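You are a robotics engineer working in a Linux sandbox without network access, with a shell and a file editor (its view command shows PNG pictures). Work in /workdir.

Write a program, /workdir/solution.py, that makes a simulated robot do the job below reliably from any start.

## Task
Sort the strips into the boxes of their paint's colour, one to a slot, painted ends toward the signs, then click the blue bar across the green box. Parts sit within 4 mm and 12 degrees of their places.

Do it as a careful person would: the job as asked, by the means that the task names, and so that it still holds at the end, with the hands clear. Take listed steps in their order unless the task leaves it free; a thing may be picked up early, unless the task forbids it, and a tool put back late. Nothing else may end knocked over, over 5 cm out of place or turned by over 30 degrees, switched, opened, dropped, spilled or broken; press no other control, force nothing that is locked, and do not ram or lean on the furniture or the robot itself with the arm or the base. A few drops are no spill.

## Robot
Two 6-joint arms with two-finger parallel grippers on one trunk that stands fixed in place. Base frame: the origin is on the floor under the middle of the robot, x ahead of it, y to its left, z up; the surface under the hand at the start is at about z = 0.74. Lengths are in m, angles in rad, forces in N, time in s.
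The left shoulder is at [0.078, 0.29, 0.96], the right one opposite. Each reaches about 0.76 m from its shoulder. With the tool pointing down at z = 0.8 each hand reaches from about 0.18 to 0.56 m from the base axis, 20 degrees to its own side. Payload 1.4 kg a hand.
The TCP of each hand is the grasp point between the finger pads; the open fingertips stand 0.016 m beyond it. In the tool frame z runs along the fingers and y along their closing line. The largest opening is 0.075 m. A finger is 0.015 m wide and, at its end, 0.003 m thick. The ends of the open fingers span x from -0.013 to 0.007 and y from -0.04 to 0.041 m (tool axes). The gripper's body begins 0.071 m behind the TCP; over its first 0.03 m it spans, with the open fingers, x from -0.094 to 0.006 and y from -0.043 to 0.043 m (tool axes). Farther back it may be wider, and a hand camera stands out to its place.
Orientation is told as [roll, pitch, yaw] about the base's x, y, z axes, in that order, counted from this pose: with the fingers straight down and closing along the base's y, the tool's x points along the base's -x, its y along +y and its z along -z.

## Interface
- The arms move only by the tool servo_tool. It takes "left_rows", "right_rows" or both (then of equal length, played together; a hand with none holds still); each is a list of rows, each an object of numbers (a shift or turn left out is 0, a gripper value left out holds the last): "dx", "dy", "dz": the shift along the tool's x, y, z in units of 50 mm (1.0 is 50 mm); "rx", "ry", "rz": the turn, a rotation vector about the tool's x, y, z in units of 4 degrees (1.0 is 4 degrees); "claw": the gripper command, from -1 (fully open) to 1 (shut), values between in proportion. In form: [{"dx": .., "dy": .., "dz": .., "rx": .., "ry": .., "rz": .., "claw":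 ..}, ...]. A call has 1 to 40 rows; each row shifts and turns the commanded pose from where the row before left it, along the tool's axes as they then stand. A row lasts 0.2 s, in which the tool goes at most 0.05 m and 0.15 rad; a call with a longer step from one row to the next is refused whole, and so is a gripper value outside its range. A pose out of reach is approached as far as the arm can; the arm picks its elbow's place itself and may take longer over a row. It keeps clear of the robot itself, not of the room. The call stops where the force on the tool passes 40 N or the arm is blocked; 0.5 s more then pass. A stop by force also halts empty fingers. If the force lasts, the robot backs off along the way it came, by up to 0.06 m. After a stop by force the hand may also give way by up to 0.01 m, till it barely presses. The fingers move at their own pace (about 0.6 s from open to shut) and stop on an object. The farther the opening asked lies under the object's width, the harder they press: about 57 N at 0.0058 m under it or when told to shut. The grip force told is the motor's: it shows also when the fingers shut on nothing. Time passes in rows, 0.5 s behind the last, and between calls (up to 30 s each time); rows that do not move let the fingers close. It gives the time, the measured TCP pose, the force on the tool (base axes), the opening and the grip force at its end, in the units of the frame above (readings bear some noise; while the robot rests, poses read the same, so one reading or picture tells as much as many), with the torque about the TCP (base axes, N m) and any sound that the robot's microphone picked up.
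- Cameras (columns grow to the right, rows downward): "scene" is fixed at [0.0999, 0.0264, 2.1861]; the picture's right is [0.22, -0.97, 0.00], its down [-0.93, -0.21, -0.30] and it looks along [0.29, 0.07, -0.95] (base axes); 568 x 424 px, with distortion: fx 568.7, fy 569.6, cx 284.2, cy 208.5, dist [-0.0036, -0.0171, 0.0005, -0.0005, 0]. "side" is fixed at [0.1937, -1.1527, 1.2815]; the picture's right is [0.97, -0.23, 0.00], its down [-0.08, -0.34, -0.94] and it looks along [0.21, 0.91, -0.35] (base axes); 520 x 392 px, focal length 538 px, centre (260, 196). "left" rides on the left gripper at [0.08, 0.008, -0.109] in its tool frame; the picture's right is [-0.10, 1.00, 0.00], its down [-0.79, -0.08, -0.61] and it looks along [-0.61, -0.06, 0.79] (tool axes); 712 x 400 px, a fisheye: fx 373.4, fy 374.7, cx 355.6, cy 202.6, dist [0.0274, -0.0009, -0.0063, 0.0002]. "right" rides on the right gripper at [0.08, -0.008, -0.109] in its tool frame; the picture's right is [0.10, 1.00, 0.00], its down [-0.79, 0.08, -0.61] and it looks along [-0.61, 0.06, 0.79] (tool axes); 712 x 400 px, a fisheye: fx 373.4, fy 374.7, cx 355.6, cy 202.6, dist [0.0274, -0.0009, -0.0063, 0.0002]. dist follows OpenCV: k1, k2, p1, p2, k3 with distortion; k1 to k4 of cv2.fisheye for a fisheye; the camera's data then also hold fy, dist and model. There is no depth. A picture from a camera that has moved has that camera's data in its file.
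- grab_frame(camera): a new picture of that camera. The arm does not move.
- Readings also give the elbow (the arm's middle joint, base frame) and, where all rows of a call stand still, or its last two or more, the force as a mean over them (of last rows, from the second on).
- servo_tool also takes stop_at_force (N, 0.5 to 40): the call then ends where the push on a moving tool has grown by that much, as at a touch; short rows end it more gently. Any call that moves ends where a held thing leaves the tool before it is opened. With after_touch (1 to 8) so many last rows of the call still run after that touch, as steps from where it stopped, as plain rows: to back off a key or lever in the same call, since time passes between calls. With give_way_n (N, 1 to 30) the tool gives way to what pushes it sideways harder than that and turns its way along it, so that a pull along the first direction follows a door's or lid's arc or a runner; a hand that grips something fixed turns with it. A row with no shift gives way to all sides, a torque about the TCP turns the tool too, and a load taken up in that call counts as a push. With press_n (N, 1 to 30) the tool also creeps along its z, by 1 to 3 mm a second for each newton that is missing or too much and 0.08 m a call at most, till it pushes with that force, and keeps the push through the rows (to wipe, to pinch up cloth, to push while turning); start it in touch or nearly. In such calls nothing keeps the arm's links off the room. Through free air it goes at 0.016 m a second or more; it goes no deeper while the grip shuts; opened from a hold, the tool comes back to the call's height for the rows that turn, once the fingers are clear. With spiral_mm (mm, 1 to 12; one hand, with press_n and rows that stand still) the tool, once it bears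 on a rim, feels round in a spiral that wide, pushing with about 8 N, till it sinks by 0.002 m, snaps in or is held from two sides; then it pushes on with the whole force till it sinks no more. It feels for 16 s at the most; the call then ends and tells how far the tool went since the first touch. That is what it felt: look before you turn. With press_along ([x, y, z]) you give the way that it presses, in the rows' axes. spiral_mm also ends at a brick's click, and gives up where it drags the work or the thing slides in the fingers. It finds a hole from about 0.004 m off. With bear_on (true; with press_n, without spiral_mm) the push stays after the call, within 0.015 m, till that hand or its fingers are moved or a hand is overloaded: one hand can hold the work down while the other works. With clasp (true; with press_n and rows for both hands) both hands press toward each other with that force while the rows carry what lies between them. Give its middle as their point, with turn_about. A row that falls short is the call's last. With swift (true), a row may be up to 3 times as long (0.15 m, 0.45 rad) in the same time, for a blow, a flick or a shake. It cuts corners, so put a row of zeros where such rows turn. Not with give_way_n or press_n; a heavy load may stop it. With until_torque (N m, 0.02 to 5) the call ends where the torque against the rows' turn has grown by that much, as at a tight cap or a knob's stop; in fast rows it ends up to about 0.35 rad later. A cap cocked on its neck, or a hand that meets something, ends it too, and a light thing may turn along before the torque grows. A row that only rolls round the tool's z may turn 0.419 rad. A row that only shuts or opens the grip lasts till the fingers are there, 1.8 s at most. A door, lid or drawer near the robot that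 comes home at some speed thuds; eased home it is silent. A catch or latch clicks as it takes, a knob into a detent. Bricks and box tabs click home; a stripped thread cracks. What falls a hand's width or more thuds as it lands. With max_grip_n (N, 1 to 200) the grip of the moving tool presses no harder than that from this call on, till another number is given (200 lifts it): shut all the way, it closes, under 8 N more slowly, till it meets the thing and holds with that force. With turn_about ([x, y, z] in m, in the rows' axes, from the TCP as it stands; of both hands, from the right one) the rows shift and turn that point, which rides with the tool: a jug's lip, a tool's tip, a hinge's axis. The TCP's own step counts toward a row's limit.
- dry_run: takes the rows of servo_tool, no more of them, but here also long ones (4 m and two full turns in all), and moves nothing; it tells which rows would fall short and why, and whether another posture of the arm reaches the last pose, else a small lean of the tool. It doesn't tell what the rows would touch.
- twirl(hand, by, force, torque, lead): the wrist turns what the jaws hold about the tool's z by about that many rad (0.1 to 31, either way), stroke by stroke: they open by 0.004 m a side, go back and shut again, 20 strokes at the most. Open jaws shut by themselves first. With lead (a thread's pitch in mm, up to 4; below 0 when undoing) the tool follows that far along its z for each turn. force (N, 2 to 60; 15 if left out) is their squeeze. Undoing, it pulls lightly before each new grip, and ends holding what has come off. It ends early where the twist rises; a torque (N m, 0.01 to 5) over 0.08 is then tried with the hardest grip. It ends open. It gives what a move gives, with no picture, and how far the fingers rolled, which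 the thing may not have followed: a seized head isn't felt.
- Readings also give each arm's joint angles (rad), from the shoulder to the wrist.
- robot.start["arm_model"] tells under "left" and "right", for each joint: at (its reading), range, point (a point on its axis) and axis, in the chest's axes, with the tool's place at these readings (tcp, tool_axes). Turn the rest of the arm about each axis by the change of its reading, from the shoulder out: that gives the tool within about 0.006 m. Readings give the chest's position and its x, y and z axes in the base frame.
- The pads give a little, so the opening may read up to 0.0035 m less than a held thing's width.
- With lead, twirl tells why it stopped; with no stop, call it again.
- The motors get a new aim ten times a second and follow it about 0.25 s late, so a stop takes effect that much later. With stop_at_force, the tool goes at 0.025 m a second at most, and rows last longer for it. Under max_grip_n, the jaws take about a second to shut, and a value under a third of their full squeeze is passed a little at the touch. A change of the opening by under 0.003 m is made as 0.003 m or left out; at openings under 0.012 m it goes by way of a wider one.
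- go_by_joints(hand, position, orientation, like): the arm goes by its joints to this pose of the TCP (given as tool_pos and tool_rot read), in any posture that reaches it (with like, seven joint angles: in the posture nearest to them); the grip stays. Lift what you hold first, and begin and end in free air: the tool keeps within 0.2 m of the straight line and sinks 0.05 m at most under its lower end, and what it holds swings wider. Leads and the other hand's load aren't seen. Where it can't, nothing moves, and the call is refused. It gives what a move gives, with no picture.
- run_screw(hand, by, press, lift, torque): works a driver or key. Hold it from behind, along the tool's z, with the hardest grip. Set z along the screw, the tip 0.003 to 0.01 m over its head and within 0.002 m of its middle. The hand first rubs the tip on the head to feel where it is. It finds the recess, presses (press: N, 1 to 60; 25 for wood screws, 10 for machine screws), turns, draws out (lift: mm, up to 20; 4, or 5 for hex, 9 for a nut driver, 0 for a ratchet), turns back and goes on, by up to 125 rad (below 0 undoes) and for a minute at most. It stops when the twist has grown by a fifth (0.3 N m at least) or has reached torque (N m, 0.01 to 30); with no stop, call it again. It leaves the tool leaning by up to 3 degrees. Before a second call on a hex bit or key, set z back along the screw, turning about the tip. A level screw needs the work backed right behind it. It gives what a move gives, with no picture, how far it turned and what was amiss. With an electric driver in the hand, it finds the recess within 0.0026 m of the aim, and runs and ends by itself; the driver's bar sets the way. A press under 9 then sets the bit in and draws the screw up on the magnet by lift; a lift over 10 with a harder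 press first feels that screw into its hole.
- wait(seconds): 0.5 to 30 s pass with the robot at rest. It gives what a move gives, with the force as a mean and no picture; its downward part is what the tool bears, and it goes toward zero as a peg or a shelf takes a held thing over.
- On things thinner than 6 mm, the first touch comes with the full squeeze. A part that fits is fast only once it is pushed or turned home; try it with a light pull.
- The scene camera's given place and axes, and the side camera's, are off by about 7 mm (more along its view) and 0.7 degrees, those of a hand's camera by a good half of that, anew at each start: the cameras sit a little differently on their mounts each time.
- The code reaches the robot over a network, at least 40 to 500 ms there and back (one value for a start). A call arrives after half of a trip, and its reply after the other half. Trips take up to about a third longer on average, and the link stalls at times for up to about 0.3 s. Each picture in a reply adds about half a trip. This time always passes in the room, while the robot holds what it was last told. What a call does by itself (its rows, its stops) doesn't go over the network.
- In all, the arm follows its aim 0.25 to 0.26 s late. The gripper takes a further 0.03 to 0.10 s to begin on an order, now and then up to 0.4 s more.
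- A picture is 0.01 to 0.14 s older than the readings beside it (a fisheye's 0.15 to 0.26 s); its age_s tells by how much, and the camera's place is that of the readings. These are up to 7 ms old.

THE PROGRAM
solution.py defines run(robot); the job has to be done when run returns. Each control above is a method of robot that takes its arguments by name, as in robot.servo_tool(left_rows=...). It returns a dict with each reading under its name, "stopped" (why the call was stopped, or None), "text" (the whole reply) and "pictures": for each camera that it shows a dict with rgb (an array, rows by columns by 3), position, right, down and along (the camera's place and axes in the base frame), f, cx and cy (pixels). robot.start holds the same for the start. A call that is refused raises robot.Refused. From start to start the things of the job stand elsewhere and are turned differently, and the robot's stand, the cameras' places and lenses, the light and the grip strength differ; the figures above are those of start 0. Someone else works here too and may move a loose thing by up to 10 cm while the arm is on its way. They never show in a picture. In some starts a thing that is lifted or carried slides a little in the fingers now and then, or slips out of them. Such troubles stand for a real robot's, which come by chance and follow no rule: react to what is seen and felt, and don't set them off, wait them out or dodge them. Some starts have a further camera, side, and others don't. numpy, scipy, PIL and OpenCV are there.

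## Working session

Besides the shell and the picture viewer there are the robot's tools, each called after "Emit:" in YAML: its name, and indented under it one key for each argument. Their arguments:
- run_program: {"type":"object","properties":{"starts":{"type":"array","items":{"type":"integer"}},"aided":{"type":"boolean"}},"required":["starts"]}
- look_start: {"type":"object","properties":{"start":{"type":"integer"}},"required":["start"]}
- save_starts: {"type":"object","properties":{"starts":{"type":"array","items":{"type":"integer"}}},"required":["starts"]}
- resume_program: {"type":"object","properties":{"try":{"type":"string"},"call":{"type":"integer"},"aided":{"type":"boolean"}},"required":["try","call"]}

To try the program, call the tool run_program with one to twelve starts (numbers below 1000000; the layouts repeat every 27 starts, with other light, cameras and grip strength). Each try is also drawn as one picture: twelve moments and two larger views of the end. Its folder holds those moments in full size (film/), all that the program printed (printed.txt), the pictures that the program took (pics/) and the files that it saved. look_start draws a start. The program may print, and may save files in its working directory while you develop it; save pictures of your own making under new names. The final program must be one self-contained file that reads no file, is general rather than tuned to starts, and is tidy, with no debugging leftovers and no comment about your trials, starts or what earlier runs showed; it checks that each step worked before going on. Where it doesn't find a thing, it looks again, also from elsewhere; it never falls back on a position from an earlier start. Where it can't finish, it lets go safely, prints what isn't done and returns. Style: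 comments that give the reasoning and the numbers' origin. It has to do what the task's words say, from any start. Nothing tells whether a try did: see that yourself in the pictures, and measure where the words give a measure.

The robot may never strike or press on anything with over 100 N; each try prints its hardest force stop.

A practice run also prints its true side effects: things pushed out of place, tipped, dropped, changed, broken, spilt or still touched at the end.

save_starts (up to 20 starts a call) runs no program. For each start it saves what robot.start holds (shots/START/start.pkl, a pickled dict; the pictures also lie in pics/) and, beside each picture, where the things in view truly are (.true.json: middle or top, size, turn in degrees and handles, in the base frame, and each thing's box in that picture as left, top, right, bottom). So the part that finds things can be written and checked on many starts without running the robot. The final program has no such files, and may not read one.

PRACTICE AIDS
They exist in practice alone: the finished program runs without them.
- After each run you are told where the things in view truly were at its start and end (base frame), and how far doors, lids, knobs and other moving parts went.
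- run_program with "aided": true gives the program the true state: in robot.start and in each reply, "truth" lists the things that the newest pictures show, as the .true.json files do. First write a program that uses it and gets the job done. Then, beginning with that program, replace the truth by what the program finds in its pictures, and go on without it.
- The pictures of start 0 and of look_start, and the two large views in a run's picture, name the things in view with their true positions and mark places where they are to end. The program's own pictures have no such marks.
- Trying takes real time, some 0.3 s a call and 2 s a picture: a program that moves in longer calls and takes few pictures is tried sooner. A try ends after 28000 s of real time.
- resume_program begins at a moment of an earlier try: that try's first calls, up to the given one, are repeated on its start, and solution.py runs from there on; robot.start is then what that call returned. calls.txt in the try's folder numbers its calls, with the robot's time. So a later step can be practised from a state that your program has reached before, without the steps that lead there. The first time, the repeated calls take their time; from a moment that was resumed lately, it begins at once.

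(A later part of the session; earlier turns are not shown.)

```bash
cd /workdir; for d in runs/049_*; do echo "== $d"; grep -E 'DROP|TROUBLE|STOP|see_fallen [0-9]|< see_fallen|shut_on|plan_passing|snap|> drag' $d/notes.txt | grep -vE 'bar:see_fallen|on purpose' | tr -s ' ' | sed -E 's/(shut_on [a-z]+ [0-9.]+).*/\1/; s/(drag).*/\1/; s/; the commanded.*//; s/\.[0-9]+([] ])/\1/g' | cut -c1-90 | paste -sd' ' | sed 's/\[[0-9]* [0-9]*\] DROP/\n DROP/g; s/< //g'; done
```

```text
== runs/049_start298
[149 1034] shut_on left 26.3 [150 1040] plan_passing [360. 0. 900.] -90 [154 1064] TROUBLE see it has moved in the fingers [157 1119] shut_on left 21.1 
 DROP [449 67 850] [162 1167] shut_on left 21.2 [162 1169] plan_passing [460. 0. 950.] 180 [165 1196] shut_on right 21.4 [168 1257] shut_on left 21.1 
 DROP [565 437 863] [172 1302] shut_on left 16.1 [173 1309] plan_passing [360. 0. 900.] -90 [177 1337] shut_on right 21.2 [182 1396] shut_on left 21.1 
 DROP [513 316 852] [184 1416] fit:see_fallen 0 [ 0 1 -2 -56 -81 30 ] [514 303 753] [184 1416] fit:see_fallen 0 [ 4 2 0 -60 -42 35] [511 303 757] [184 1416] fit:see_fallen 0 [ 9 -0 27 -3 142 15] [513 305 785] [184 1416] fit:see_fallen 0 [ 0 -7 4 -52 37 -10] [516 312 760] [184 1416] fit:see_fallen 0 [ 0 1 -0 -74 -3 6] [515 303 755 ] [184 1416] fit:see_fallen 0 [ -20 1 37 -50 -181 18] [536 300 793] [184 1416] fit:see_fallen 0 [ -19 -0 14 -58 -198 46] [531 302 774] [184 1416] fit:see_fallen 0 [ -1 1 1 -84 -19 -10] [516 303 758] [184 1416] fit:see_fallen 0 [ -1 -0 14 -51 -52 -7] [514 305 770 ] [184 1416] fit:see_fallen 0 [ 1 -6 10 -62 75 29] [514 309 778] [184 1416] fit:see_fallen 0 [ 3 1 21 -60 143 36] [513 301 790 ] [184 1416] fit:see_fallen 0 [ 9 -1 18 -11 94 26] [507 305 788 ] [184 1416] fit:see_fallen 0 [ 0 -0 -1 -72 -17 8] [511 303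 766] [184 1416] fit:see_fallen 0 [ 24 0 2 -71 25 8] [488 306 770] [184 1416] fit:see_fallen 0 [ 2 -2 14 -39 88 1] [509 305 782] [184 1416] fit:see_fallen 0 [ -16 -2 7 -72 -223 44] [526 303 779] [184 1416] fit:see_fallen 0 [-10 0 -1 -80 -88 -9] [522 301 768] [184 1416] fit:see_fallen 0 [ -4 -2 12 -41 -172 0] [514 305 781] [184 1416] fit:see_fallen 0 [ -3 -9 -2 -40 113 27] [512 309 777. ] [184 1416] fit:see_fallen 0 [-10 -0 14 -63 161 23] [522 299 791] [184 1416] fit:see_fallen 0 [ -1 -4 9 -11 161 13] [512 305 788] [184 1416] fit:see_fallen 0 [-17 -4 5 -71 -37 53] [526 302 785] [184 1416] fit:see_fallen 0 [ -6 -1 -6 -85 59 7] [515 301 773] [184 1416] fit:see_fallen 0 [ -2 -3 14 -24 -51 10] [511 304 794] [184 1416] fit:see_fallen 0 [ 1 -4 -2 -54 -84 47] [508 305 777 ] [184 1416] fit:see_fallen 0 [ -8 -1 1 -73 -30 -8 ] [516 301. 783] [184 1416] fit:see_fallen 0 [ -4 -4 6 -31 -229 4] [512 304 787] [184 1416] fit:see_fallen 0 [ -9 -11 -9 -66 81 29] [513 309 780] [184 1416] fit:see_fallen 0 [ 17 -1 12 -58 -210 36] [491 303 808] [184 1416] fit:see_fallen 0 [ -3 -6 4 -29 188 15] [510 304 795] [184 1416] fit:see_fallen 0 [ -2 -6 4 -55 -45 57] [508 304 796] [184 1416] fit:see_fallen 0 [ -7 -2 1 -63 -47 16] [513 300 793] [184 1416] fit:see_fallen 0 [ -4 -6 3 -30 -55 11] [510 304 795 ] [184 1416] fit:see_fallen 0 [ 3 -3 -5 -71 -154 -3] [503 303 786] [184 1416] fit:see_fallen 0 [ -8 -2 -0 -67 -290 8. ] [513 300 793 ] [184 1416] fit:see_fallen 0 [ -5 -6 -0 -21 -276 5] [511 304 792] [184 1416] fit:see_fallen 0 [ -7 -8 -2 -62. 163 -14] [509 304 799] [184 1416] fit:see_fallen 0 [-10 -4 2 -68 21 26 ] [512 300. 804] [184 1416] fit:see_fallen 0 [ -2 -7 -0 -50 147 25] [505 304 802] [184 1416] fit:see_fallen 0 [ 0 -7 3 82 6 -2] [502 304 807] [184 1416] fit:see_fallen 0 [ -9 -4 -6 -61. -72 17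] [511 300 797] [184 1416] fit:see_fallen 0 [ -5 -8 -5 -26 -68 16] [507 304 798] [184 1416] fit:see_fallen 0 [ -0 -4 6 -42 78 -6] [500 301 810] [184 1416] fit:see_fallen 0 [ 0 -4 -0 -75 -9 -10] [502 301 803] [184 1416] fit:see_fallen 0 [ -15 -8 -9 -63 -303 6] [519 302 798] [184 1416] see_fallen 0 [509 304 791] [ -2 -5 171] [187 1446] shut_on left 21.2 [187 1449] plan_passing [460. 50. 900.] 180 [190 1474] shut_on right 21.2 [195 1540] shut_on left 21.1 [199 1595] SOUND heard snap
== runs/049_start301
[153 803] > drag [159 874] shut_on left 25.2 [164 926] shut_on left 21.0 
 DROP [ 481 -112 865. ] [166 944] fit:see_fallen 0 [ -3 -3 -4 -12 164 -16 ] [460 -94 750] [166 944] fit:see_fallen 0 [ 5 -4 -1 -18 305 -24] [465 -89 755 ] [166 944] fit:see_fallen 0 [ -5 -8 -6 -23 52 -50] [463 -99 748 ] [166 944] fit:see_fallen 0 [ 0. 9 -5 -2 -1 -0] [451 -85 750] [166 944] fit:see_fallen 0 [ -1 -7 -1 -344 164 -37] [464 -97 754] [166 944] fit:see_fallen 0 [ -2 -10 19 170 2 0] [466 -98 775] [166 944] fit:see_fallen 0 [ -0. 9 -5 -3 -141 -40] [450 -86 750] [166 944] fit:see_fallen 0 [ 13 -8 -0 -323 -134 -69 ] [473 -84 752] [166 944] fit:see_fallen 0 [-13 -13 8 181 -55 -69] [ 463 -107 767] [166 944] fit:see_fallen 0 [ 7 -6 -8 -329 194 39] [467 -87 761] [166 944] fit:see_fallen 0 [ 13 -3 -7 -122 -74 50] [468 -81 764] [166 944] fit:see_fallen 0 [ 22 -2 22 89 295 -34] [468 -79 795] [166 944] fit:see_fallen 0 [ 5 -7 -0 -236 219 -126] [466 -91 767] [166 944] fit:see_fallen 0 [ -4 -3 14 -6 194 -78] [457 -97 782] [166 944] fit:see_fallen 0 [ -4 -11 7 168 77 -39] [ 463 -101 775] [166 944] fit:see_fallen 0 [ 1 -6 17 -348 -161 -66] [465 -90 784] [166 944] fit:see_fallen 0 [ -7 3 30 -38 -217 -13] [454 -89 799] [166 944] fit:see_fallen 0 [ 4 -11 9 172 -93 -56] [469 -92 775] [166 944] fit:see_fallen 0 [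 -7 -0 17 -13 324 -35] [ 448 -102 794] [166 944] fit:see_fallen 0 [ 6 3 20 -46 257 2] [453 -89 801] [166 944] fit:see_fallen 0 [ 20 1 24 -13 404 -52] [461 -79 808] [166 944] fit:see_fallen 0 [ -0 -7 5 -401 17 -1] [461 -96 785] [166 944] fit:see_fallen 0 [ 3 -1 10 -21 77 -29 ] [458 -90 790] [166 944] fit:see_fallen 0 [ 4 -8 4 46 -159 64] [464 -93 784] [166 944] fit:see_fallen 0 [ 4 -5 8 -362 -197 -58] [463 -90 787] [166 944] fit:see_fallen 0 [ -3 3 21 -45 -232 -8 ] [453 -89 801] [166 944] fit:see_fallen 0 [ 8 -10 1 157 -161 -22] [469 -91 779] [166 944] fit:see_fallen 0 [ 0 -0 5 -30 408 -60] [453 -93 797] [166 944] fit:see_fallen 0 [ 5 1 8 -45 252 3] [453 -89 801] [166 944] fit:see_fallen 0 [ 0 -6 -0 71 133 37] [458 -96 791] [166 944] fit:see_fallen 0 [ -0 -0 4 -39 116 -54] [453 -93 796] [166 944] fit:see_fallen 0 [ 2 2 9 -46 13 -3] [453 -89 801] [166 944] fit:see_fallen 0 [ 11 -7 -6 -19 -107 37 ] [466 -87 785] [166 944] fit:see_fallen 0 [ 8 -12 -9 -328 -122 -46] [467 -95 780] [166 944] fit:see_fallen 0 [ -9 -0 0 -27 -121 -52] [ 448 -100 795] [166 944] fit:see_fallen 0 [ 9 -10 -5 145 -173 -17] [466 -91 784] [166 944] fit:see_fallen 0 [ 5 0 -4 -33 250 4] [454 -88 800] [166 944] fit:see_fallen 0 [ 6 0 -4 -48 268 -1] [455 -86 801. ] [166 944] fit:see_fallen 0 [ -2 -1 -8 -292 156 49] [452 -93 794] [166 944] fit:see_fallen 0 [ -1 -3 -9 1 62 -31] [453 -96 794] [166 944] fit:see_fallen 0 [ 4 1 -1 -46 16 -4] [452 -89 802] [166 944] fit:see_fallen 0 [ 13 -10 -18 55 -105 43] [467 -88 785] [166 944] fit:see_fallen 0 [ 13 -8 -13 -369. -170 -65] [463 -90 787] [166 944] fit:see_fallen 0 [ 5 -1 -6 -36 -135 -47] [454 -91 796] [166 944] fit:see_fallen 0 [ 3 -2 1 71 -196 -11] [455 -91 804] [166 944] see_fallen 0 [453 -88 800 ] [-1 0 56] [169 964] shut_on right 15.9 [170 969] TROUBLE see_held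 it has moved in the fingers [173 1011] shut_on left 15.9 [173 1014] plan_passing [360. 0. 900.] -90 [176 1036] shut_on right 21.3 [182 1096] shut_on left 21.0 
 DROP [552 -22 871] [184 1117] fit:see_fallen 0 [ -1 3 -2 0 196 23] [525 34 753] [184 1117] fit:see_fallen 0 [ 2 -4 5 -9. 192 27] [531 29 762] [184 1117] fit:see_fallen 0 [ 0 -1 1 -15 -56 -23] [528 31 757] [184 1117] fit:see_fallen 0 [ 2 2 -3 -0 -23 1] [527 35 752 ] [184 1117] fit:see_fallen 0 [ -5 -5 4 14 -9 -11] [527 24 760 ] [184 1117] fit:see_fallen 0 [ -3 -7 11 14 -15 -5] [529 24 767] [184 1117] fit:see_fallen 0 [-16 -1 4 7 -35 -39 ] [518 20 764] [184 1117] fit:see_fallen 0 [-15 -2 5 -17 43 -63] [520 20 765] [184 1117] fit:see_fallen 0 [-15 -0 -3 -6 -85 -74] [516 21 755] [184 1117] fit:see_fallen 0 [ -0 2 4 2 10 -41] [522 30 772] [184 1117] fit:see_fallen 0 [ 3 -4. -6 -18 208 14] [531 30 763] [184 1117] fit:see_fallen 0 [ -4 -3 6 -1 -32 -13] [523 23 772] [184 1117] fit:see_fallen 0 [ -0 -7 15 257 33 -72 ] [529 24 783] [184 1117] fit:see_fallen 0 [ -6 -2 18 58 17 -37] [522 23 786] [184 1117] fit:see_fallen 0 [ -7 2 15 -158 121 -133] [517 27 783] [184 1117] fit:see_fallen 0 [-10 0 10 15 -75 -39] [519 25 780] [184 1117] fit:see_fallen 0 [ -11 9 5 17 -213 -46] [511 29 776] [184 1117] fit:see_fallen 0 [ -10 8 17 -188 -151 -115] [515 32 787] [184 1117] fit:see_fallen 0 [ 0 -5 -0 50 87 58] [526 23 779] [184 1117] fit:see_fallen 0 [ -1 -2 9 268 224 -32] [521 24 788 ] [184 1117] fit:see_fallen 0 [ 3 -6 4 -64 254 -20] [529 25 785] [184 1117] fit:see_fallen 0 [ -9 -10 0 231 -27 21] [522 14 780] [184 1117] fit:see_fallen 0 [ -1 3 14 228 -22 4] [518 29 794] [184 1117] fit:see_fallen 0 [ -4 0 13 59 -27 7] [518 25 793] [184 1117] fit:see_fallen 0 [ -8 -3 4 258 -268 43] [520 20 786] [184 1117] fit:see_fallen 0 [ -4 -3 6 270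 -216 -24] [522 23 787] [184 1117] fit:see_fallen 0 [ -6 -3 6 -10 -187 -73] [521 21 788] [184 1117] fit:see_fallen 0 [ 1 -9 -11 248 226 -29] [529 21 781] [184 1117] fit:see_fallen 0 [ -1 -2 -3 270 220 -26] [521 24 788] [184 1117] fit:see_fallen 0 [ 7 -6 -8 -42 297 -62 ] [531 27 785] [184 1117] fit:see_fallen 0 [ -2 2 0 274 -37 29] [517 26 792] [184 1117] fit:see_fallen 0 [ 1 3 2 227 -19 0] [519 29 794] [184 1117] fit:see_fallen 0 [ -1 1 3 97 -46 27] [517 26 795] [184 1117] fit:see_fallen 0 [ -2 -3 -5 266 -167 -96] [519 20 786] [184 1117] fit:see_fallen 0 [ -0 -2 -3 268 -222 -16] [520 23 788 ] [184 1117] fit:see_fallen 0 [ -1 -1 -1 42 -247 -12] [519 23 791] [184 1117] fit:see_fallen 0 [ -6 -7 -19 251 207 -1 ] [521 17 783] [184 1117] fit:see_fallen 0 [ -1 -6 -19 265 275 -101] [524 21 784 ] [184 1117] fit:see_fallen 0 [ 3 -5 -18 -39 288 -55 ] [527 25 786] [184 1117] fit:see_fallen 0 [ 3 0 -12 276 -16 0] [519 27 791] [184 1117] fit:see_fallen 0 [ 4 2 -9 226 -17 -0 ] [519 29 794] [184 1117] fit:see_fallen 0 [ 5 1 -9 35 4 -24] [520 28 794 ] [184 1117] fit:see_fallen 0 [ -1 -0 -1 -12 -228 -37] [516 22 803] [184 1117] fit:see_fallen 0 [ -1 -0 -1 10 -234 -29] [516 22 803] [184 1117] fit:see_fallen 0 [ 7 0 3 29 -91 -5 ] [522 29 805] [184 1117] see_fallen 0 [519 29 794] [12 -1 42] [187 1155] shut_on right 15.9 [188 1162] plan_passing [360. 0. 900.] 90 [193 1185] shut_on left 21.3 [196 1243] shut_on left 21.0 
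 DROP [485 105 847] [198 1262] fit:see_fallen 0 [ 2 -4 7 -31 -36 -15] [498. 103 764] [198 1262] fit:see_fallen 0 [ 2 0 13 13 235 13] [494 106 769] [198 1262] fit:see_fallen 0 [-4 -7 15 13 -2 3 ] [494 95 769] [198 1262] fit:see_fallen 0 [ -3 3 17 19 -14 22 ] [490 107 773] [198 1262] fit:see_fallen 0 [ 11 -2 11 1 -20 25] [505 113 767] [198 1262] fit:see_fallen 0 [ -7 5 12 8 -96 -11] [486 106 768 ] [198 1262] fit:see_fallen 0 [ -10 0 12 15 -221 -14] [489 102 770] [198 1262] fit:see_fallen 0 [ -9 5 18 44 -197 -34 ] [487 107 775] [198 1262] fit:see_fallen 0 [ -7 -0 -2 -5 -210 -27 ] [489 101 755] [198 1262] fit:see_fallen 0 [ 1 -9 -8 -35 295 -38] [502 100 759] [198 1262] fit:see_fallen 0 [ 2 0 1 12 241 7] [493 106 770] [198 1262] fit:see_fallen 0 [ 1 -8 10 5 99 34] [497 97 778] [198 1262] fit:see_fallen 0 [ 0 5 6 25 -4 12] [489 108 774] [198 1262] fit:see_fallen 0 [ -0 -2 17 -209 -79 70] [494 102 785 ] [198 1262] fit:see_fallen 0 [ -2 -6 20 -19 41 -32] [495 98 788] [198 1262] fit:see_fallen 0 [ -3 -2 -1 3 -195 -40] [491 100 767] [198 1262] fit:see_fallen 0 [ -4 5 6 38 -209 -23] [486 106 775] [198 1262] fit:see_fallen 0 [ -6 2 8 248 -171 -53] [488 102 777 ] [198 1262] fit:see_fallen 0 [ 0 7 -3 32 224 24] [486 107 776] [198 1262] fit:see_fallen 0 [ -5 -11 -2 -202 288 -5] [494 89 776] [198 1262] fit:see_fallen 0 [ 13 -6 4 -24 332 -75] [503 105 787] [198 1262] fit:see_fallen 0 [ -0 -1 -12 1 45 -38. ] [491 100 767] [198 1262] fit:see_fallen 0 [ 3 6 14 -250 34 -18] [488 108 794 ] [198 1262] fit:see_fallen 0 [ 1 -0 13 -20 50 -42] [492 101 793] [198 1262] fit:see_fallen 0 [ 2 -0 -11 8 -189 -46] [491 100 768] [198 1262] fit:see_fallen 0 [ 1 -6 1 -209 -194 -57 ] [495 97 781] [198 1262] fit:see_fallen 0 [ -1 -3. 11 -11 -172 -64] [493 100 791] [198 1262] fit:see_fallen 0 [ 3 -7 -9 27 311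 -72] [497 97. 784] [198 1262] fit:see_fallen 0 [ 1 5 1 -231 169 90] [485 103 793] [198 1262] fit:see_fallen 0 [ 15 -5 -7 -32 385 -126 ] [504 106 788] [198 1262] fit:see_fallen 0 [ 5 3 1 -80 33 -27] [489 104 793 ] [198 1262] fit:see_fallen 0 [ 6 3 2 -44 -6 13] [490 105 794] [198 1262] fit:see_fallen 0 [ 4 -2 -0 -18 72 -62] [493 100 791] [198 1262] fit:see_fallen 0 [ 4 -3 -3 1 -166 -76] [493. 99. 787] [198 1262] fit:see_fallen 0 [ 7 -9 -12 -196 -193 -58] [498 94 777 ] [198 1262] fit:see_fallen 0 [ 4 2 5 -17 -195 -42 ] [490 104 795] [198 1262] fit:see_fallen 0 [ 8 -2 -2 -81 327 -62] [493 100 803] [198 1262] fit:see_fallen 0 [ 3 -0 0 -72 220 39 ] [488 98 805] [198 1262] fit:see_fallen 0 [ 13 -3 -18 -26 308 -52] [500 105 789] [198 1262] fit:see_fallen 0 [ 10 -0 -13 24 3 1] [493 102 790] [198 1262] fit:see_fallen 0 [ -0. -2 -0 -67 2 5] [487 93 803] [198 1262] fit:see_fallen 0 [ 11 1 -9 -19 7 -1] [493 104 794] [198 1262] fit:see_fallen 0 [ -3 -3 -3 -56 -210 -31] [485 90 801] [198 1262] fit:see_fallen 0 [ -0. -2 -0 -67 -228 -14] [487 93 803] [198 1262] fit:see_fallen 0 [ 11 -0 -8 -22 -247 6] [492 101 792] [198 1262] see_fallen 0 [490 105 788] [-0 -0 44 ] [202 1285] shut_on left 21.0 [207 1334] shut_on left 21.0 [211 1383] SOUND heard snap
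== runs/049_start307
[130 579] TROUBLE see_held it has moved in the fingers [167 752] > drag [170 792] > drag [173 839] > drag [184 929] TROUBLE shut_on the fingers have missed it [189 968] shut_on right 26.2 [194 1017] shut_on right 20.8 
 DROP [498 42 846] [196 1034] fit:see_fallen 0 [ 2 -8 2 -77 171 51] [531 36 759] [196 1034] fit:see_fallen 0 [ 0 -7 4 -41 94 114] [528 34 760] [196 1034] fit:see_fallen 0 [ 5 -10 5 143 115 106] [533 37 762] [196 1034] fit:see_fallen 0 [ -2 -2 9 -57 -16 -11] [523 34 765] [196 1034] fit:see_fallen 0 [ 5 -2 9 -50 -43 11] [526 42 765] [196 1034] fit:see_fallen 0 [ -1 -7 10 172 -7 -23] [528 34 766] [196 1034] fit:see_fallen 0 [ 1 2 -2 -1 -254 -23] [520 39 753] [196 1034] fit:see_fallen 0 [ -7 -10 -0 -83 -261 -23 ] [529 27 757] [196 1034] fit:see_fallen 0 [ -2 -5 7 -3 175 17] [526 35 764] [196 1034] fit:see_fallen 0 [ 1 0 1 -32 201 18] [519 37 770] [196 1034] fit:see_fallen 0 [ -0 -2 -0 -38 201 15] [521 35 767] [196 1034] fit:see_fallen 0 [ 3 0 6 197 199 -1] [519 37 775] [196 1034] fit:see_fallen 0 [ -1 0 1 -35 -32 4] [518 35 769] [196 1034] fit:see_fallen 0 [ 2 -14 5 -187 -55 20] [534 33 773 ] [196 1034] fit:see_fallen 0 [ -1 0 7 202 0 -33] [519 35 775] [196 1034] fit:see_fallen 0 [ -5 -8 -8 -78 -300 16] [525 26 760] [196 1034] fit:see_fallen 0 [ -4 1 1 -24 -239 -37] [516 33 770] [196 1034] fit:see_fallen 0 [ 1 6 -5 34 -231 -42] [513 38 762] [196 1034] fit:see_fallen 0 [ 6 1 -9 -21 188 30] [518 43 772] [196 1034] fit:see_fallen 0 [ 1 -4 5 -219 178 54] [521 34 785] [196 1034] fit:see_fallen 0 [ 4 -6 8 -0 140 75] [524 35 789] [196 1034] fit:see_fallen 0 [ 3 -0 -9 -31 -47 18] [519. 37 770] [196 1034] fit:see_fallen 0 [ -1 2 12 -243 -62 22] [514 34 792] [196 1034] fit:see_fallen 0 [ -0 -5 9 -6 -55 26 ] [522 33 789] [196 1034] fit:see_fallen 0 [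 -1 -6 -16 -58 -303 24] [521 27 764] [196 1034] fit:see_fallen 0 [ 2 0 -7 -20 -271 -5] [516 35 771] [196 1034] fit:see_fallen 0 [ 3 -10 -1 1 -123 3] [528 34 778] [196 1034] fit:see_fallen 0 [ 2 -11 -9 -71 117 112] [527 34 782] [196 1034] fit:see_fallen 0 [ 0 -4 -6 -223 164 65] [520 34 786] [196 1034] fit:see_fallen 0 [ 3 -8 -3 0 135 80] [524 35 789] [196 1034] fit:see_fallen 0 [ 2 -3 -2 -87 -68 39] [519 35. 789] [196 1034] fit:see_fallen 0 [ 0 2 1 -246 -74 33] [513 34 793] [196 1034] fit:see_fallen 0 [ 3 -7. -1 -6 -35 5] [523. 35 790] [196 1034] fit:see_fallen 0 [ -5 -5 -6. -65 -299 16] [518 25 787 ] [196 1034] fit:see_fallen 0 [ -2 -10 -12 -211 -261 -36] [523 25 780] [196 1034] fit:see_fallen 0 [ -2 -5 -1 2 -278 5] [519 29 791] [196 1034] fit:see_fallen 0 [ 0 -1 -12 -216 94 131] [515 35 792] [196 1034] fit:see_fallen 0 [ 2 -7 -1 -127 155 71] [520 32 803] [196 1034] fit:see_fallen 0 [ 3 -5 -12 1 179 37] [520 36 793] [196 1034] fit:see_fallen 0 [ 0 5 -5 -209 -210 165] [507 34 798] [196 1034] fit:see_fallen 0 [ 3 -9 -2 -124 -86 54] [522 32 801] [196 1034] fit:see_fallen 0 [ 6 -5 -11 -3 -58 31] [520 36 792] [196 1034] fit:see_fallen 0 [ -1 6 -5 -254 -242 -61 ] [505 31 798] [196 1034] fit:see_fallen 0 [ 5 -0. -10 -249 -311 -1] [513 34 792] [196 1034] fit:see_fallen 0 [ -5 -5 -12 -2 -257 -17] [515 22 792] [196 1034] see_fallen 0 [517 35. 786] [ 0 -2 71] [201 1072] shut_on right 21.1 [207 1119] shut_on right 20.8 
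< truncated lines 14-23 >
...1 -42 -105] [559 7 779] [166 945] fit:see_fallen 0 [ -7 -4 -8 -145 -168 -65] [547 11 773] [166 945] fit:see_fallen 0 [ -2 -0 6 -5 -170 -55] [554 18 787 ] [166 945] fit:see_fallen 0 [ -0 1 -1 11 -31 -17 ] [550 21 790] [166 945] fit:see_fallen 0 [ 0 -2 1 13 9 33 ] [552 18 793] [166 945] fit:see_fallen 0 [ 1 2 2 -12 200 31] [551 23 794] [166 945] fit:see_fallen 0 [ -1 3 1 30 -14 3] [548 22 793] [166 945] fit:see_fallen 0 [ 0 0 13 152 -33. 30] [551 20 805] [166 945] fit:see_fallen 0 [ 1 2 2 -15 -42 29] [551 23 794] [166 945] fit:see_fallen 0 [ -3 -9 -6 -20 -43 -102] [549 9 786] [166 945] fit:see_fallen 0 [ -2 0 12 148 -273 45] [551 20 805] [166 945] fit:see_fallen 0 [ 5 1 2 -18 -268 13] [556 23 792] [166 945] fit:see_fallen 0 [ 5 12 0 -152 296 -28] [546 34 805] [166 945] fit:see_fallen 0 [ 5 16 5 -225 194 53] [543 38 810] [166 945] fit:see_fallen 0 [ 0 0 -8 -9 190 39] [548 22 795] [166 945] fit:see_fallen 0 [ 1 -2 1 141 -28 25] [549 19 805] [166 945] fit:see_fallen 0 [ 4 2 7. 120 -33 30] [549 24 811. ] [166 945] fit:see_fallen 0 [ 2 0 -8 -13 -51 37 ] [548 22 795] [166 945] fit:see_fallen 0 [ 0 -1 3 129 -259 30] [548 20 806] [166 945] fit:see_fallen 0 [ 2 2 7 119 -274 42] [549 24 810] [166 945] fit:see_fallen 0 [ 6 3 -3 -42 -193 -40] [550 26 799] [166 945] see_fallen 0 [551 23 786] [ 0 -1 22] [169 982] shut_on right 21.0 [174 1034] shut_on left 21.2 
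 DROP [415 124 874] [179 1066] shut_on left 15.8 [179 1068] plan_passing [360. 0. 900.] 90 [181 1086] shut_on right 21.2 [186 1141] shut_on left 21.2 
 DROP [386 262 870] [188 1162] fit:see_fallen 0 [ 2 4 7 63 301 -58] [393 216 763] [188 1162] fit:see_fallen 0 [ 3 2 20 246 253 -39] [393 213 776] [188 1162] fit:see_fallen 0 [ 0 1 4 42 268 -19] [394 212 760] [188 1162] fit:see_fallen 0 [ -1 -4 -4 -1 -84 66] [397 207 751] [188 1162] fit:see_fallen 0 [ -1 3 -0 -110 -79 48] [392 214 755] [188 1162] fit:see_fallen 0 [ -1 2 6 34 -48 31] [392 213 762] [188 1162] fit:see_fallen 0 [ 6 -23 -18 -22 -149 17] [411 193 736] [188 1162] fit:see_fallen 0 [ -1 -4 -14 -67 -88 -100] [394 204 742] [188 1162] fit:see_fallen 0 [ -1 1 3 49 -172 -41] [394 212 759] [188 1162] fit:see_fallen 0 [11 9 -9 -3 46 5] [398 227 761] [188 1162] fit:see_fallen 0 [ -1 3 -11 -107 168 58] [392 214 756] [188 1162] fit:see_fallen 0 [ 0 7 3 34 189 35] [388 217 771] [188 1162] fit:see_fallen 0 [ 2 -5 -24 -82 -67 42] [397 208 743] [188 1162] fit:see_fallen 0 [ -0 4 13 235 -64 58] [389 214 781] [188 1162] fit:see_fallen 0 [ 1 1 -5 34 -47 30] [392 213 762] [188 1162] fit:see_fallen 0 [ -1 -6 0 6 59 -23] [395 205 768] [188 1162] fit:see_fallen 0 [ -4 4 12 227 -304 84] [389 214 781] [188 1162] fit:see_fallen 0 [ 1 3 -1 30 -176 -43] [391 215 765] [188 1162] fit:see_fallen 0 [ -0 1 -15 -65 151 -5] [391 213 765] [188 1162] fit:see_fallen 0 [ 2 7 6 214 175 34] [387 217 787] [188 1162] fit:see_fallen 0 [ 2 7 -8 34 200 28] [389 219 772] [188 1162] fit:see_fallen 0 [ 1 11 -4 71 -75 59 ] [385. 221 775 ] [188 1162] fit:see_fallen 0 [ 5 6 6 209 -26 23] [391 219 786] [188 1162] fit:see_fallen 0 [ 2 7 -7 30 -55 39. ] [388 218 772] [188 1162] fit:see_fallen 0 [ -6 8 -10 67 -183 -41] [377 212 771] [188 1162] fit:see_fallen 0 [ -0 6 6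 203 -306 81] [387 217 786] [188 1162] fit:see_fallen 0 [ 1 5 -9 25 -252 9] [386 215 770] [188 1162] fit:see_fallen 0 [ 1 7 -10 20 83 5] [386 218 782] [188 1162] fit:see_fallen 0 [ 3 10 0 187 174 35] [384 220 792] [188 1162] fit:see_fallen 0 [ 1 7 -18 35 176 44] [387 219 774] [188 1162] fit:see_fallen 0 [ 3 10 1 167 -59 50] [384 220 793] [188 1162] fit:see_fallen 0 [ 5 9 -0 173 6 -5] [386 220 791] [188 1162] fit:see_fallen 0 [ 5 7 -18 30 -56 39] [387 218 773] [188 1162] fit:see_fallen 0 [ 2 1 -5 1 26 -18 ] [387 211 786] [188 1162] fit:see_fallen 0 [ 3 9 0 178 -307 77] [384 219 791] [188 1162] fit:see_fallen 0 [ 7 3 -8 -35 -67 3] [389 216 782] [188 1162] fit:see_fallen 0 [ 6 0 1 0 191 37] [388 213 806] [188 1162] fit:see_fallen 0 [ 11 14 -6 126 258 -26] [386 228 800] [188 1162] fit:see_fallen 0 [ 6 -1 2 -2 190 38] [390 211 807] [188 1162] fit:see_fallen 0 [ 5 -0 1 2 -50 36] [389 212 805] [188 1162] fit:see_fallen 0 [ 5 12 -5 156 -67 55] [381 223 798] [188 1162] fit:see_fallen 0 [ 6 -2 3 -3 -17 11. ] [390 211 807] [188 1162] fit:see_fallen 0 [ 5 -0 2 6 -290 33] [389 212 805] [188 1162] fit:see_fallen 0 [ 5 -0 2 -5 -198 -37] [389 212 804 ] [188 1162] fit:see_fallen 0 [ -2 2 -10 21 62 -22] [378 209 794] [188 1162] see_fallen 0 [395 211 759] [ 1 -4 37] [194 1208] shut_on left 21.2 [194 1210] plan_passing [460. 0. 950.] 180 [196 1231] shut_on right 21.2 [199 1284] shut_on left 21.2 [203 1334] SOUND heard snap
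== runs/049_start322
[160 961] shut_on left 26.6 [166 1017] shut_on left 21.1 
 DROP [643 410 854] [168 1036] fit:see_fallen 0 [ -9 -18 -6 -71 139 34] [617 426 747] [168 1036] fit:see_fallen 0 [ -2 -2 2 -43 108 49] [607 414 758] [168 1036] fit:see_fallen 0 [ 3 -4 7 102 137 25 ] [603 417 764] [168 1036] fit:see_fallen 0 [ 0 -7 -7 -30 -83 21] [606 420 748] [168 1036] fit:see_fallen 0 [ -5 -5 -2 -41 -35 -4] [609 415 753] [168 1036] fit:see_fallen 0 [ 5 2 23 71 -211 91] [596 413 779] [168 1036] fit:see_fallen 0 [-0. 5 -2 10 76 13] [601 408 753] [168 1036] fit:see_fallen 0 [ -4 -3 0 -43 -190 -52] [608 413 757] [168 1036] fit:see_fallen 0 [ 0 6 -11 -11 -237 -24] [602 406 744] [168 1036] fit:see_fallen 0 [ 1 -8 4 78 -65 55] [604 416 773] [168 1036] fit:see_fallen 0 [ -2 -4 -3 -54 128 38] [604 411 764] [168 1036] fit:see_fallen 0 [ 2 -1 11 57 -21 108] [602 409 780] [168 1036] fit:see_fallen 0 [ 5 -7 -1 -14 -53 57] [600 417 766] [168 1036] fit:see_fallen 0 [ -1 -4 -3 -58 -114 31] [604 411 764] [168 1036] fit:see_fallen 0 [ 5 -5 4 75 -157 63] [598 415 772] [168 1036] fit:see_fallen 0 [ -7 -4 -5 -57 -391 41] [611 408 764] [168 1036] fit:see_fallen 0 [ -5 -1 1 -71 -232 -35] [606 407 770] [168 1036] fit:see_fallen 0 [ 3 -4 7 63 -337 38] [599 414 774 ] [168 1036] fit:see_fallen 0 [ 1 -12 -4 69 -60 60] [603 415 775 ] [168 1036] fit:see_fallen 0 [ -3 -9 -14 -54 125 40] [604 411 765] [168 1036] fit:see_fallen 0 [ 1 -6 0 59 -23 110] [601 409 780] [168 1036] fit:see_fallen 0 [ 12 3 15 39 -143 56] [587 405 795] [168 1036] fit:see_fallen 0 [ -0 -9 -14 -59 -116 32] [604 411 765] [168 1036] fit:see_fallen 0 [ 4 -13 -13 89 -114 41] [602 417 766] [168 1036] fit:see_fallen 0 [ -5 -0 0 -79 -137 -77] [604 401 782] [168 1036] fit:see_fallen 0 [ 8 -3 -1 -78 -166 -65] [594 410 776] [168 1036] fit:see_fallen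 0 [ 1 -2 8 20 -356 38] [597 406 788] [168 1036] fit:see_fallen 0 [ 4 -2 -0 18 13 112] [596 402 792] [168 1036] fit:see_fallen 0 [ 7 -0 -0 -86 -61 122 ] [592 401 793 ] [168 1036] fit:see_fallen 0 [ 2 -7 -4 19 2 104] [599 406 788] [168 1036] fit:see_fallen 0 [ 14 1 8 -28 -145 52] [584 402 800] [168 1036] fit:see_fallen 0 [ 4 -2 -3 -113 -23 -10] [595 402 788] [168 1036] fit:see_fallen 0 [ 5 -5 -0 24 37 -42] [595 405 791] [168 1036] fit:see_fallen 0 [ 0 7. -2 -36 -313 3] [595 391 789] [168 1036] fit:see_fallen 0 [ -1 1 3 -117 -228 -41] [598 397 795] [168 1036] fit:see_fallen 0 [ 6 -5 0 22 -271 -6] [595 406 791] [168 1036] fit:see_fallen 0 [ 6 2 3 -107 153 25] [591 393 809] [168 1036] fit:see_fallen 0 [ -8 4 8 -149 113 49] [605 385 809] [168 1036] fit:see_fallen 0 [ 1 -9 -10 28 48 72] [597 403 793] [168 1036] fit:see_fallen 0 [ 15 1 3 -88 -97 16] [582 399 807] [168 1036] fit:see_fallen 0 [ 7 -1 -4 -131 14 -26] [591 398 799] [168 1036] fit:see_fallen 0 [ 8 -8 -8 13 -16 -13] [593 404 795] [168 1036] fit:see_fallen 0 [ 3 2. 4 -87 -316 -7] [592 393 807] [168 1036] fit:see_fallen 0 [ 7 1 3 -141 -254 -33] [589 395 805] [168 1036] fit:see_fallen 0 [ 1 -6 -4 13 -210 -37] [600 399 799] [168 1036] see_fallen 0 [596 412 772] [ 0 -10 158] [169 1054] TROUBLE reach_for a thing lies out of reach [171 1066] fit:see_fallen 0 [ -1 -9 2 -134 163 25] [611 420 758] [171 1066] fit:see_fallen 0 [ -0 -1 1 -42 119 45] [606 414 757] [171 1066] fit:see_fallen 0 [ 1 -5 1 110 173. 9] [607 418 757] [171 1066] fit:see_fallen 0 [ -0 -7 5 -33 -95 19] [609 419 761 ] [171 1066] fit:see_fallen 0 [ -0 0 4 -51 -92 23] [606 412 760] [171 1066] fit:see_fallen 0 [ 6 3 21 59 -204 85] [598 412 777] [171 1066] fit:see_fallen 0 [ -9 -3 -6 -8 -327 14] [617 411 751] [171 1066] fit:see_fallen 0 [ -1 -6 -9 -18 -220 -31] [611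 417 746 ] [171 1066] fit:see_fallen 0 [ 2 -4 8 76 -342 1] [604 419 763] [171 1066] fit:see_fallen 0 [ -1 -12 -6 -144 150 31] [609 419 761 ] [171 1066] fit:see_fallen 0 [ -0 -3 -5 -50 138 35] [605 412 762] [171 1066] fit:see_fallen 0 [ 3 -1 8 60 -7 101] [603 409 777] [171 1066] fit:see_fallen 0 [ 6 -6 2 35 -149 61] [601 416 770] [171 1066] fit:see_fallen 0 [ 0 -4 -5 -54 -102 27] [605 412 762] [171 1066] fit:see_fallen 0 [ 3 -9 -7 100 -84 29] [606 418 760] [171 1066] fit:see_fallen 0 [ -8 -2 6 -23 -191 30] [611 408 776] [171 1066] fit:see_fallen 0 [ 2 -1 -0 -74 -362 27] [603 410 767] [171 1066] fit:see_fallen 0 [ 5 -8 -3. 95 -344 49] [603 417 763] [171 1066] fit:see_fallen 0 [ -1 -8 -5 69 18 106] [606 411 774] [171 1066] fit:see_fallen 0 [ -1 -3 -6 -52 19 85] [604 406 773] [171 1066] fit:see_fallen 0 [ 2 -6 -2 59 -9 102] [603 409 778] [171 1066] fit:see_fallen 0 [ 7 1 -6 -6 -179 -58] [595 405 773] [171 1066] fit:see_fallen 0 [ 2 -8 -16 -58 -111 32] [604 411 763] [171 1066] fit:see_fallen 0 [ 9 -9 -9 75 -135 53] [598 416 770] [171 1066] fit:see_fallen 0 [ -4 -4 4 4 -60 -25] [607 405 785] [171 1066] fit:see_fallen 0 [ -0 -0 -1 -78 -163 -61] [604 403 778 ] [171 1066] fit:see_fallen 0 [ 5 -1 9 18 -354 38] [597 407 787] [171 1066] fit:see_fallen 0 [ 5 1 4 27 126 35] [597 398 798] [171 1066] fit:see_fallen 0 [ -5 7 16 -135 90 60] [606 387 807] [171 1066] fit:see_fallen 0 [ 2 -9 -11 51 -24 110] [601 409 781] [171 1066] fit:see_fallen 0 [ 6 0 5 49 -80 17] [595 400 797] [171 1066] fit:see_fallen 0 [ 6 -1 -4 -106 -34 -1] [596 402 787] [171 1066] fit:see_fallen 0 [ 8 -5 -2 29 21 -27] [596 407 789] [171 1066] fit:see_fallen 0 [ -0 1 2 -98 -148 -66] [600 396 794] [171 1066] fit:see_fallen 0 [ 3 -1 -2 -93 -157 -64] [599 400 788] [171 1066] fit:see_fallen 0 [ 0 -5 -1 27 -269 -2] [603 402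 790] [171 1066] fit:see_fallen 0 [ 1 -0 -1 -30 142 29 ] [599 394 803] [171 1066] fit:see_fallen 0 [ -7 4 8 -143 108 53] [606 385 810] [171 1066] fit:see_fallen 0 [ 2 -9 -13 24 64 66] [599 404 791] [171 1066] fit:see_fallen 0 [ 6 2 3 -64 -56 -3] [593 394 807] [171 1066] fit:see_fallen 0 [ 9 -0 -3 -127 9 -19] [591 398 800] [171 1066] fit:see_fallen 0 [ 2 -10 -15 22 -131 47 ] [602 404 788] [171 1066] fit:see_fallen 0 [ 5 3 6 -81 -298 -14] [592 393 808 ] [171 1066] fit:see_fallen 0 [ 7 -0 -1 -114 -142 -72] [594 396 801] [171 1066] fit:see_fallen 0 [ -0 -5 -4 12 -202 -36] [604 397 799 ] [171 1066] see_fallen 0 [595 411 773] [ 1 -10 158] [174 1098] shut_on left 21.1 [181 1153] shut_on left 21.1 
 DROP [452 394 833] [185 1192] shut_on left 21.1 
 DROP [481 52 845] [187 1217] fit:see_fallen 0 [ 5 -1 17 -13 108 -8] [509 53 774. ] [187 1217] fit:see_fallen 0 [ 7 0 -1 8 297 33] [512 58 755] [187 1217] fit:see_fallen 0 [ -1 -1 2 -13 -237 -31 ] [506 50 757 ] [187 1217] fit:see_fallen 0 [ 1 -4 13 -81 96 -0] [511 51 769] [187 1217] fit:see_fallen 0 [ -3 -12 5 -101 243 -130] [513 41 761] [187 1217] fit:see_fallen 0 [ 0 -0 12 -3 -6 -34] [508 52 768] [187 1217] fit:see_fallen 0 [ -2 2 2 2 -140 -12] [503 53 758] [187 1217] fit:see_fallen 0 [ -3 0 17 -68 -191 31] [507 53 774] [187 1217] fit:see_fallen 0 [ -4 -3 -1 -8 -76 -73 ] [506. 46 755] [187 1217] fit:see_fallen 0 [ 1 1 7 -50 290 54] [505 53 775] [187 1217] fit:see_fallen 0 [ 5. -2 5 -3 -38 13] [510 52 774] [187 1217] fit:see_fallen 0 [ -9 -4 -2 7 203 -14] [503 42 763] [187 1217] fit:see_fallen 0 [ 3 0 6 -60 87 7] [508 55 774] [187 1217] fit:see_fallen 0 [ -5 -5 1 -88 130 -30] [506 44 769] [187 1217] fit:see_fallen 0 [ 0 5 12 30 -106 -8] [502 56 780] [187 1217] fit:see_fallen 0 [ -1 -0 5 -67 -142 -14] [506 51 773] [187 1217] fit:see_fallen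 0 [ 0 -1 4 -71 -168 10] [508 52 772] [187 1217] fit:see_fallen 0 [ -3 -2 7 166 -106 -44] [507 48 776] [187 1217] fit:see_fallen 0 [ 4 3 -5 -50 322 21] [508 57 775] [187 1217] fit:see_fallen 0 [ -2 -0 -1 -17 22 -4] [504 48 778] [187 1217] fit:see_fallen 0 [ 2 1 -0 65 70 19] [506 53 780 ] [187 1217] fit:see_fallen 0 [ 3 3 -3 -46 182 -88] [506 55 776 ] [187 1217] fit:see_fallen 0 [ 6 4 15 -233 109 -3] [507 57 795] [187 1217] fit:see_fallen 0 [ 6 -5 11 24 117 -27 ] [514 51 791] [187 1217] fit:see_fallen 0 [ 2 2 -3 -54 -114 -41] [505 53 775] [187 1217] fit:see_fallen 0 [ 1 -8 3 -188 -136 -27] [513 46 783] [187 1217] fit:see_fallen 0 [ 0 -10 7 47 -74 -76. ] [515 45 786] [187 1217] fit:see_fallen 0 [ -5 4 6 -199 323 41] [498 48 796] [187 1217] fit:see_fallen 0 [ -5 -0. 1 -216 348 25] [501 46 791] [187 1217] fit:see_fallen 0 [ -2 -0 1 -16 -49 -30] [504 47 792] [187 1217] fit:see_fallen 0 [ 4 4 -15 -52 158 -63] [505 55 776] [187 1217] fit:see_fallen 0 [ 7 5 4 -232 98 4] [507 59 796] [187 1217] fit:see_fallen 0 [ 5 -2 2 25 94 -4] [511 51 794] [187 1217] fit:see_fallen 0 [ 4 -7 -4 -28 -76 -89 ] [512 46 786] [187 1217] fit:see_fallen 0 [ 6 5 6 -230 -145 -23] [507 58 796] [187 1217] fit:see_fallen 0 [ 5 -0 5 28 -120 -32] [510 54 796] [187 1217] fit:see_fallen 0 [ 5 0 -1 1 226 -38] [509 53 804] [187 1217] fit:see_fallen 0 [ 0 -5 -0 -135 300 55 ] [509 45 803] [187 1217] fit:see_fallen 0 [ 11 -8 -15 45 415 -33] [522 53 791] [187 1217] fit:see_fallen 0 [ 11 11 -3 -151 239 -144] [505 64 800] [187 1217] fit:see_fallen 0 [ 8 5. -8 -232 118 -11] [507 57 795] [187 1217] fit:see_fallen 0 [ 7 -0 -8 23 118 -29] [511 53 795] [187 1217] fit:see_fallen 0 [ 8 8 -3 -199 -75 -88] [504 60 798] [187 1217] fit:see_fallen 0 [ 10 6 -4 -232 -140 -27] [506 59 796] [187 1217] fit:see_fallen 0 [ 6 -1 -8 26 -178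 28] [509 50 794] [187 1217] see_fallen 0 [510 53 787] [ 1 3 45] [189 1247] shut_on left 21.1 [193 1297] shut_on left 21.1 [197 1350] SOUND heard snap
```

```bash
cd /workdir && wc -l src/*.py && cat build.sh && cat dev/s.sh && ls runs | tail -8
```

```text
  141 src/a_geo.py
  328 src/b_vision.py
  280 src/c_shapes.py
  231 src/d_arm.py
  283 src/e_job.py
  226 src/f_strips.py
  442 src/g_bar.py
   25 src/h_run.py
 1956 total
#!/bin/bash
# build.sh [extra files]: the source parts plus the logging wrapper
cd /workdir; cat src/[a-z]_*.py "$@" dev/wrap.py > solution.py; python -c "import solution"
#!/bin/bash
# summary of a batch
for d in /workdir/runs/$1_*; do echo "== $(basename $d) seated $(grep -c '] seated' $d/notes.txt) min $(grep '] seated' $d/notes.txt | awk '{print $4}' | sort -n | head -1) ups $(grep -c '> take_up' $d/notes.txt) pics $(tail -1 $d/notes.txt | cut -d']' -f1)] $(grep -c 'heard snap' $d/notes.txt) snap"; grep -E 'TROUBLE|STOP|SOUND|Error' $d/notes.txt | grep -v 'heard snap' | tr -s ' ' | cut -c1-120 | head -${2:-10}; done
047_start321
048_start557
049_start298
049_start301
049_start307
049_start311
049_start316
049_start322
```

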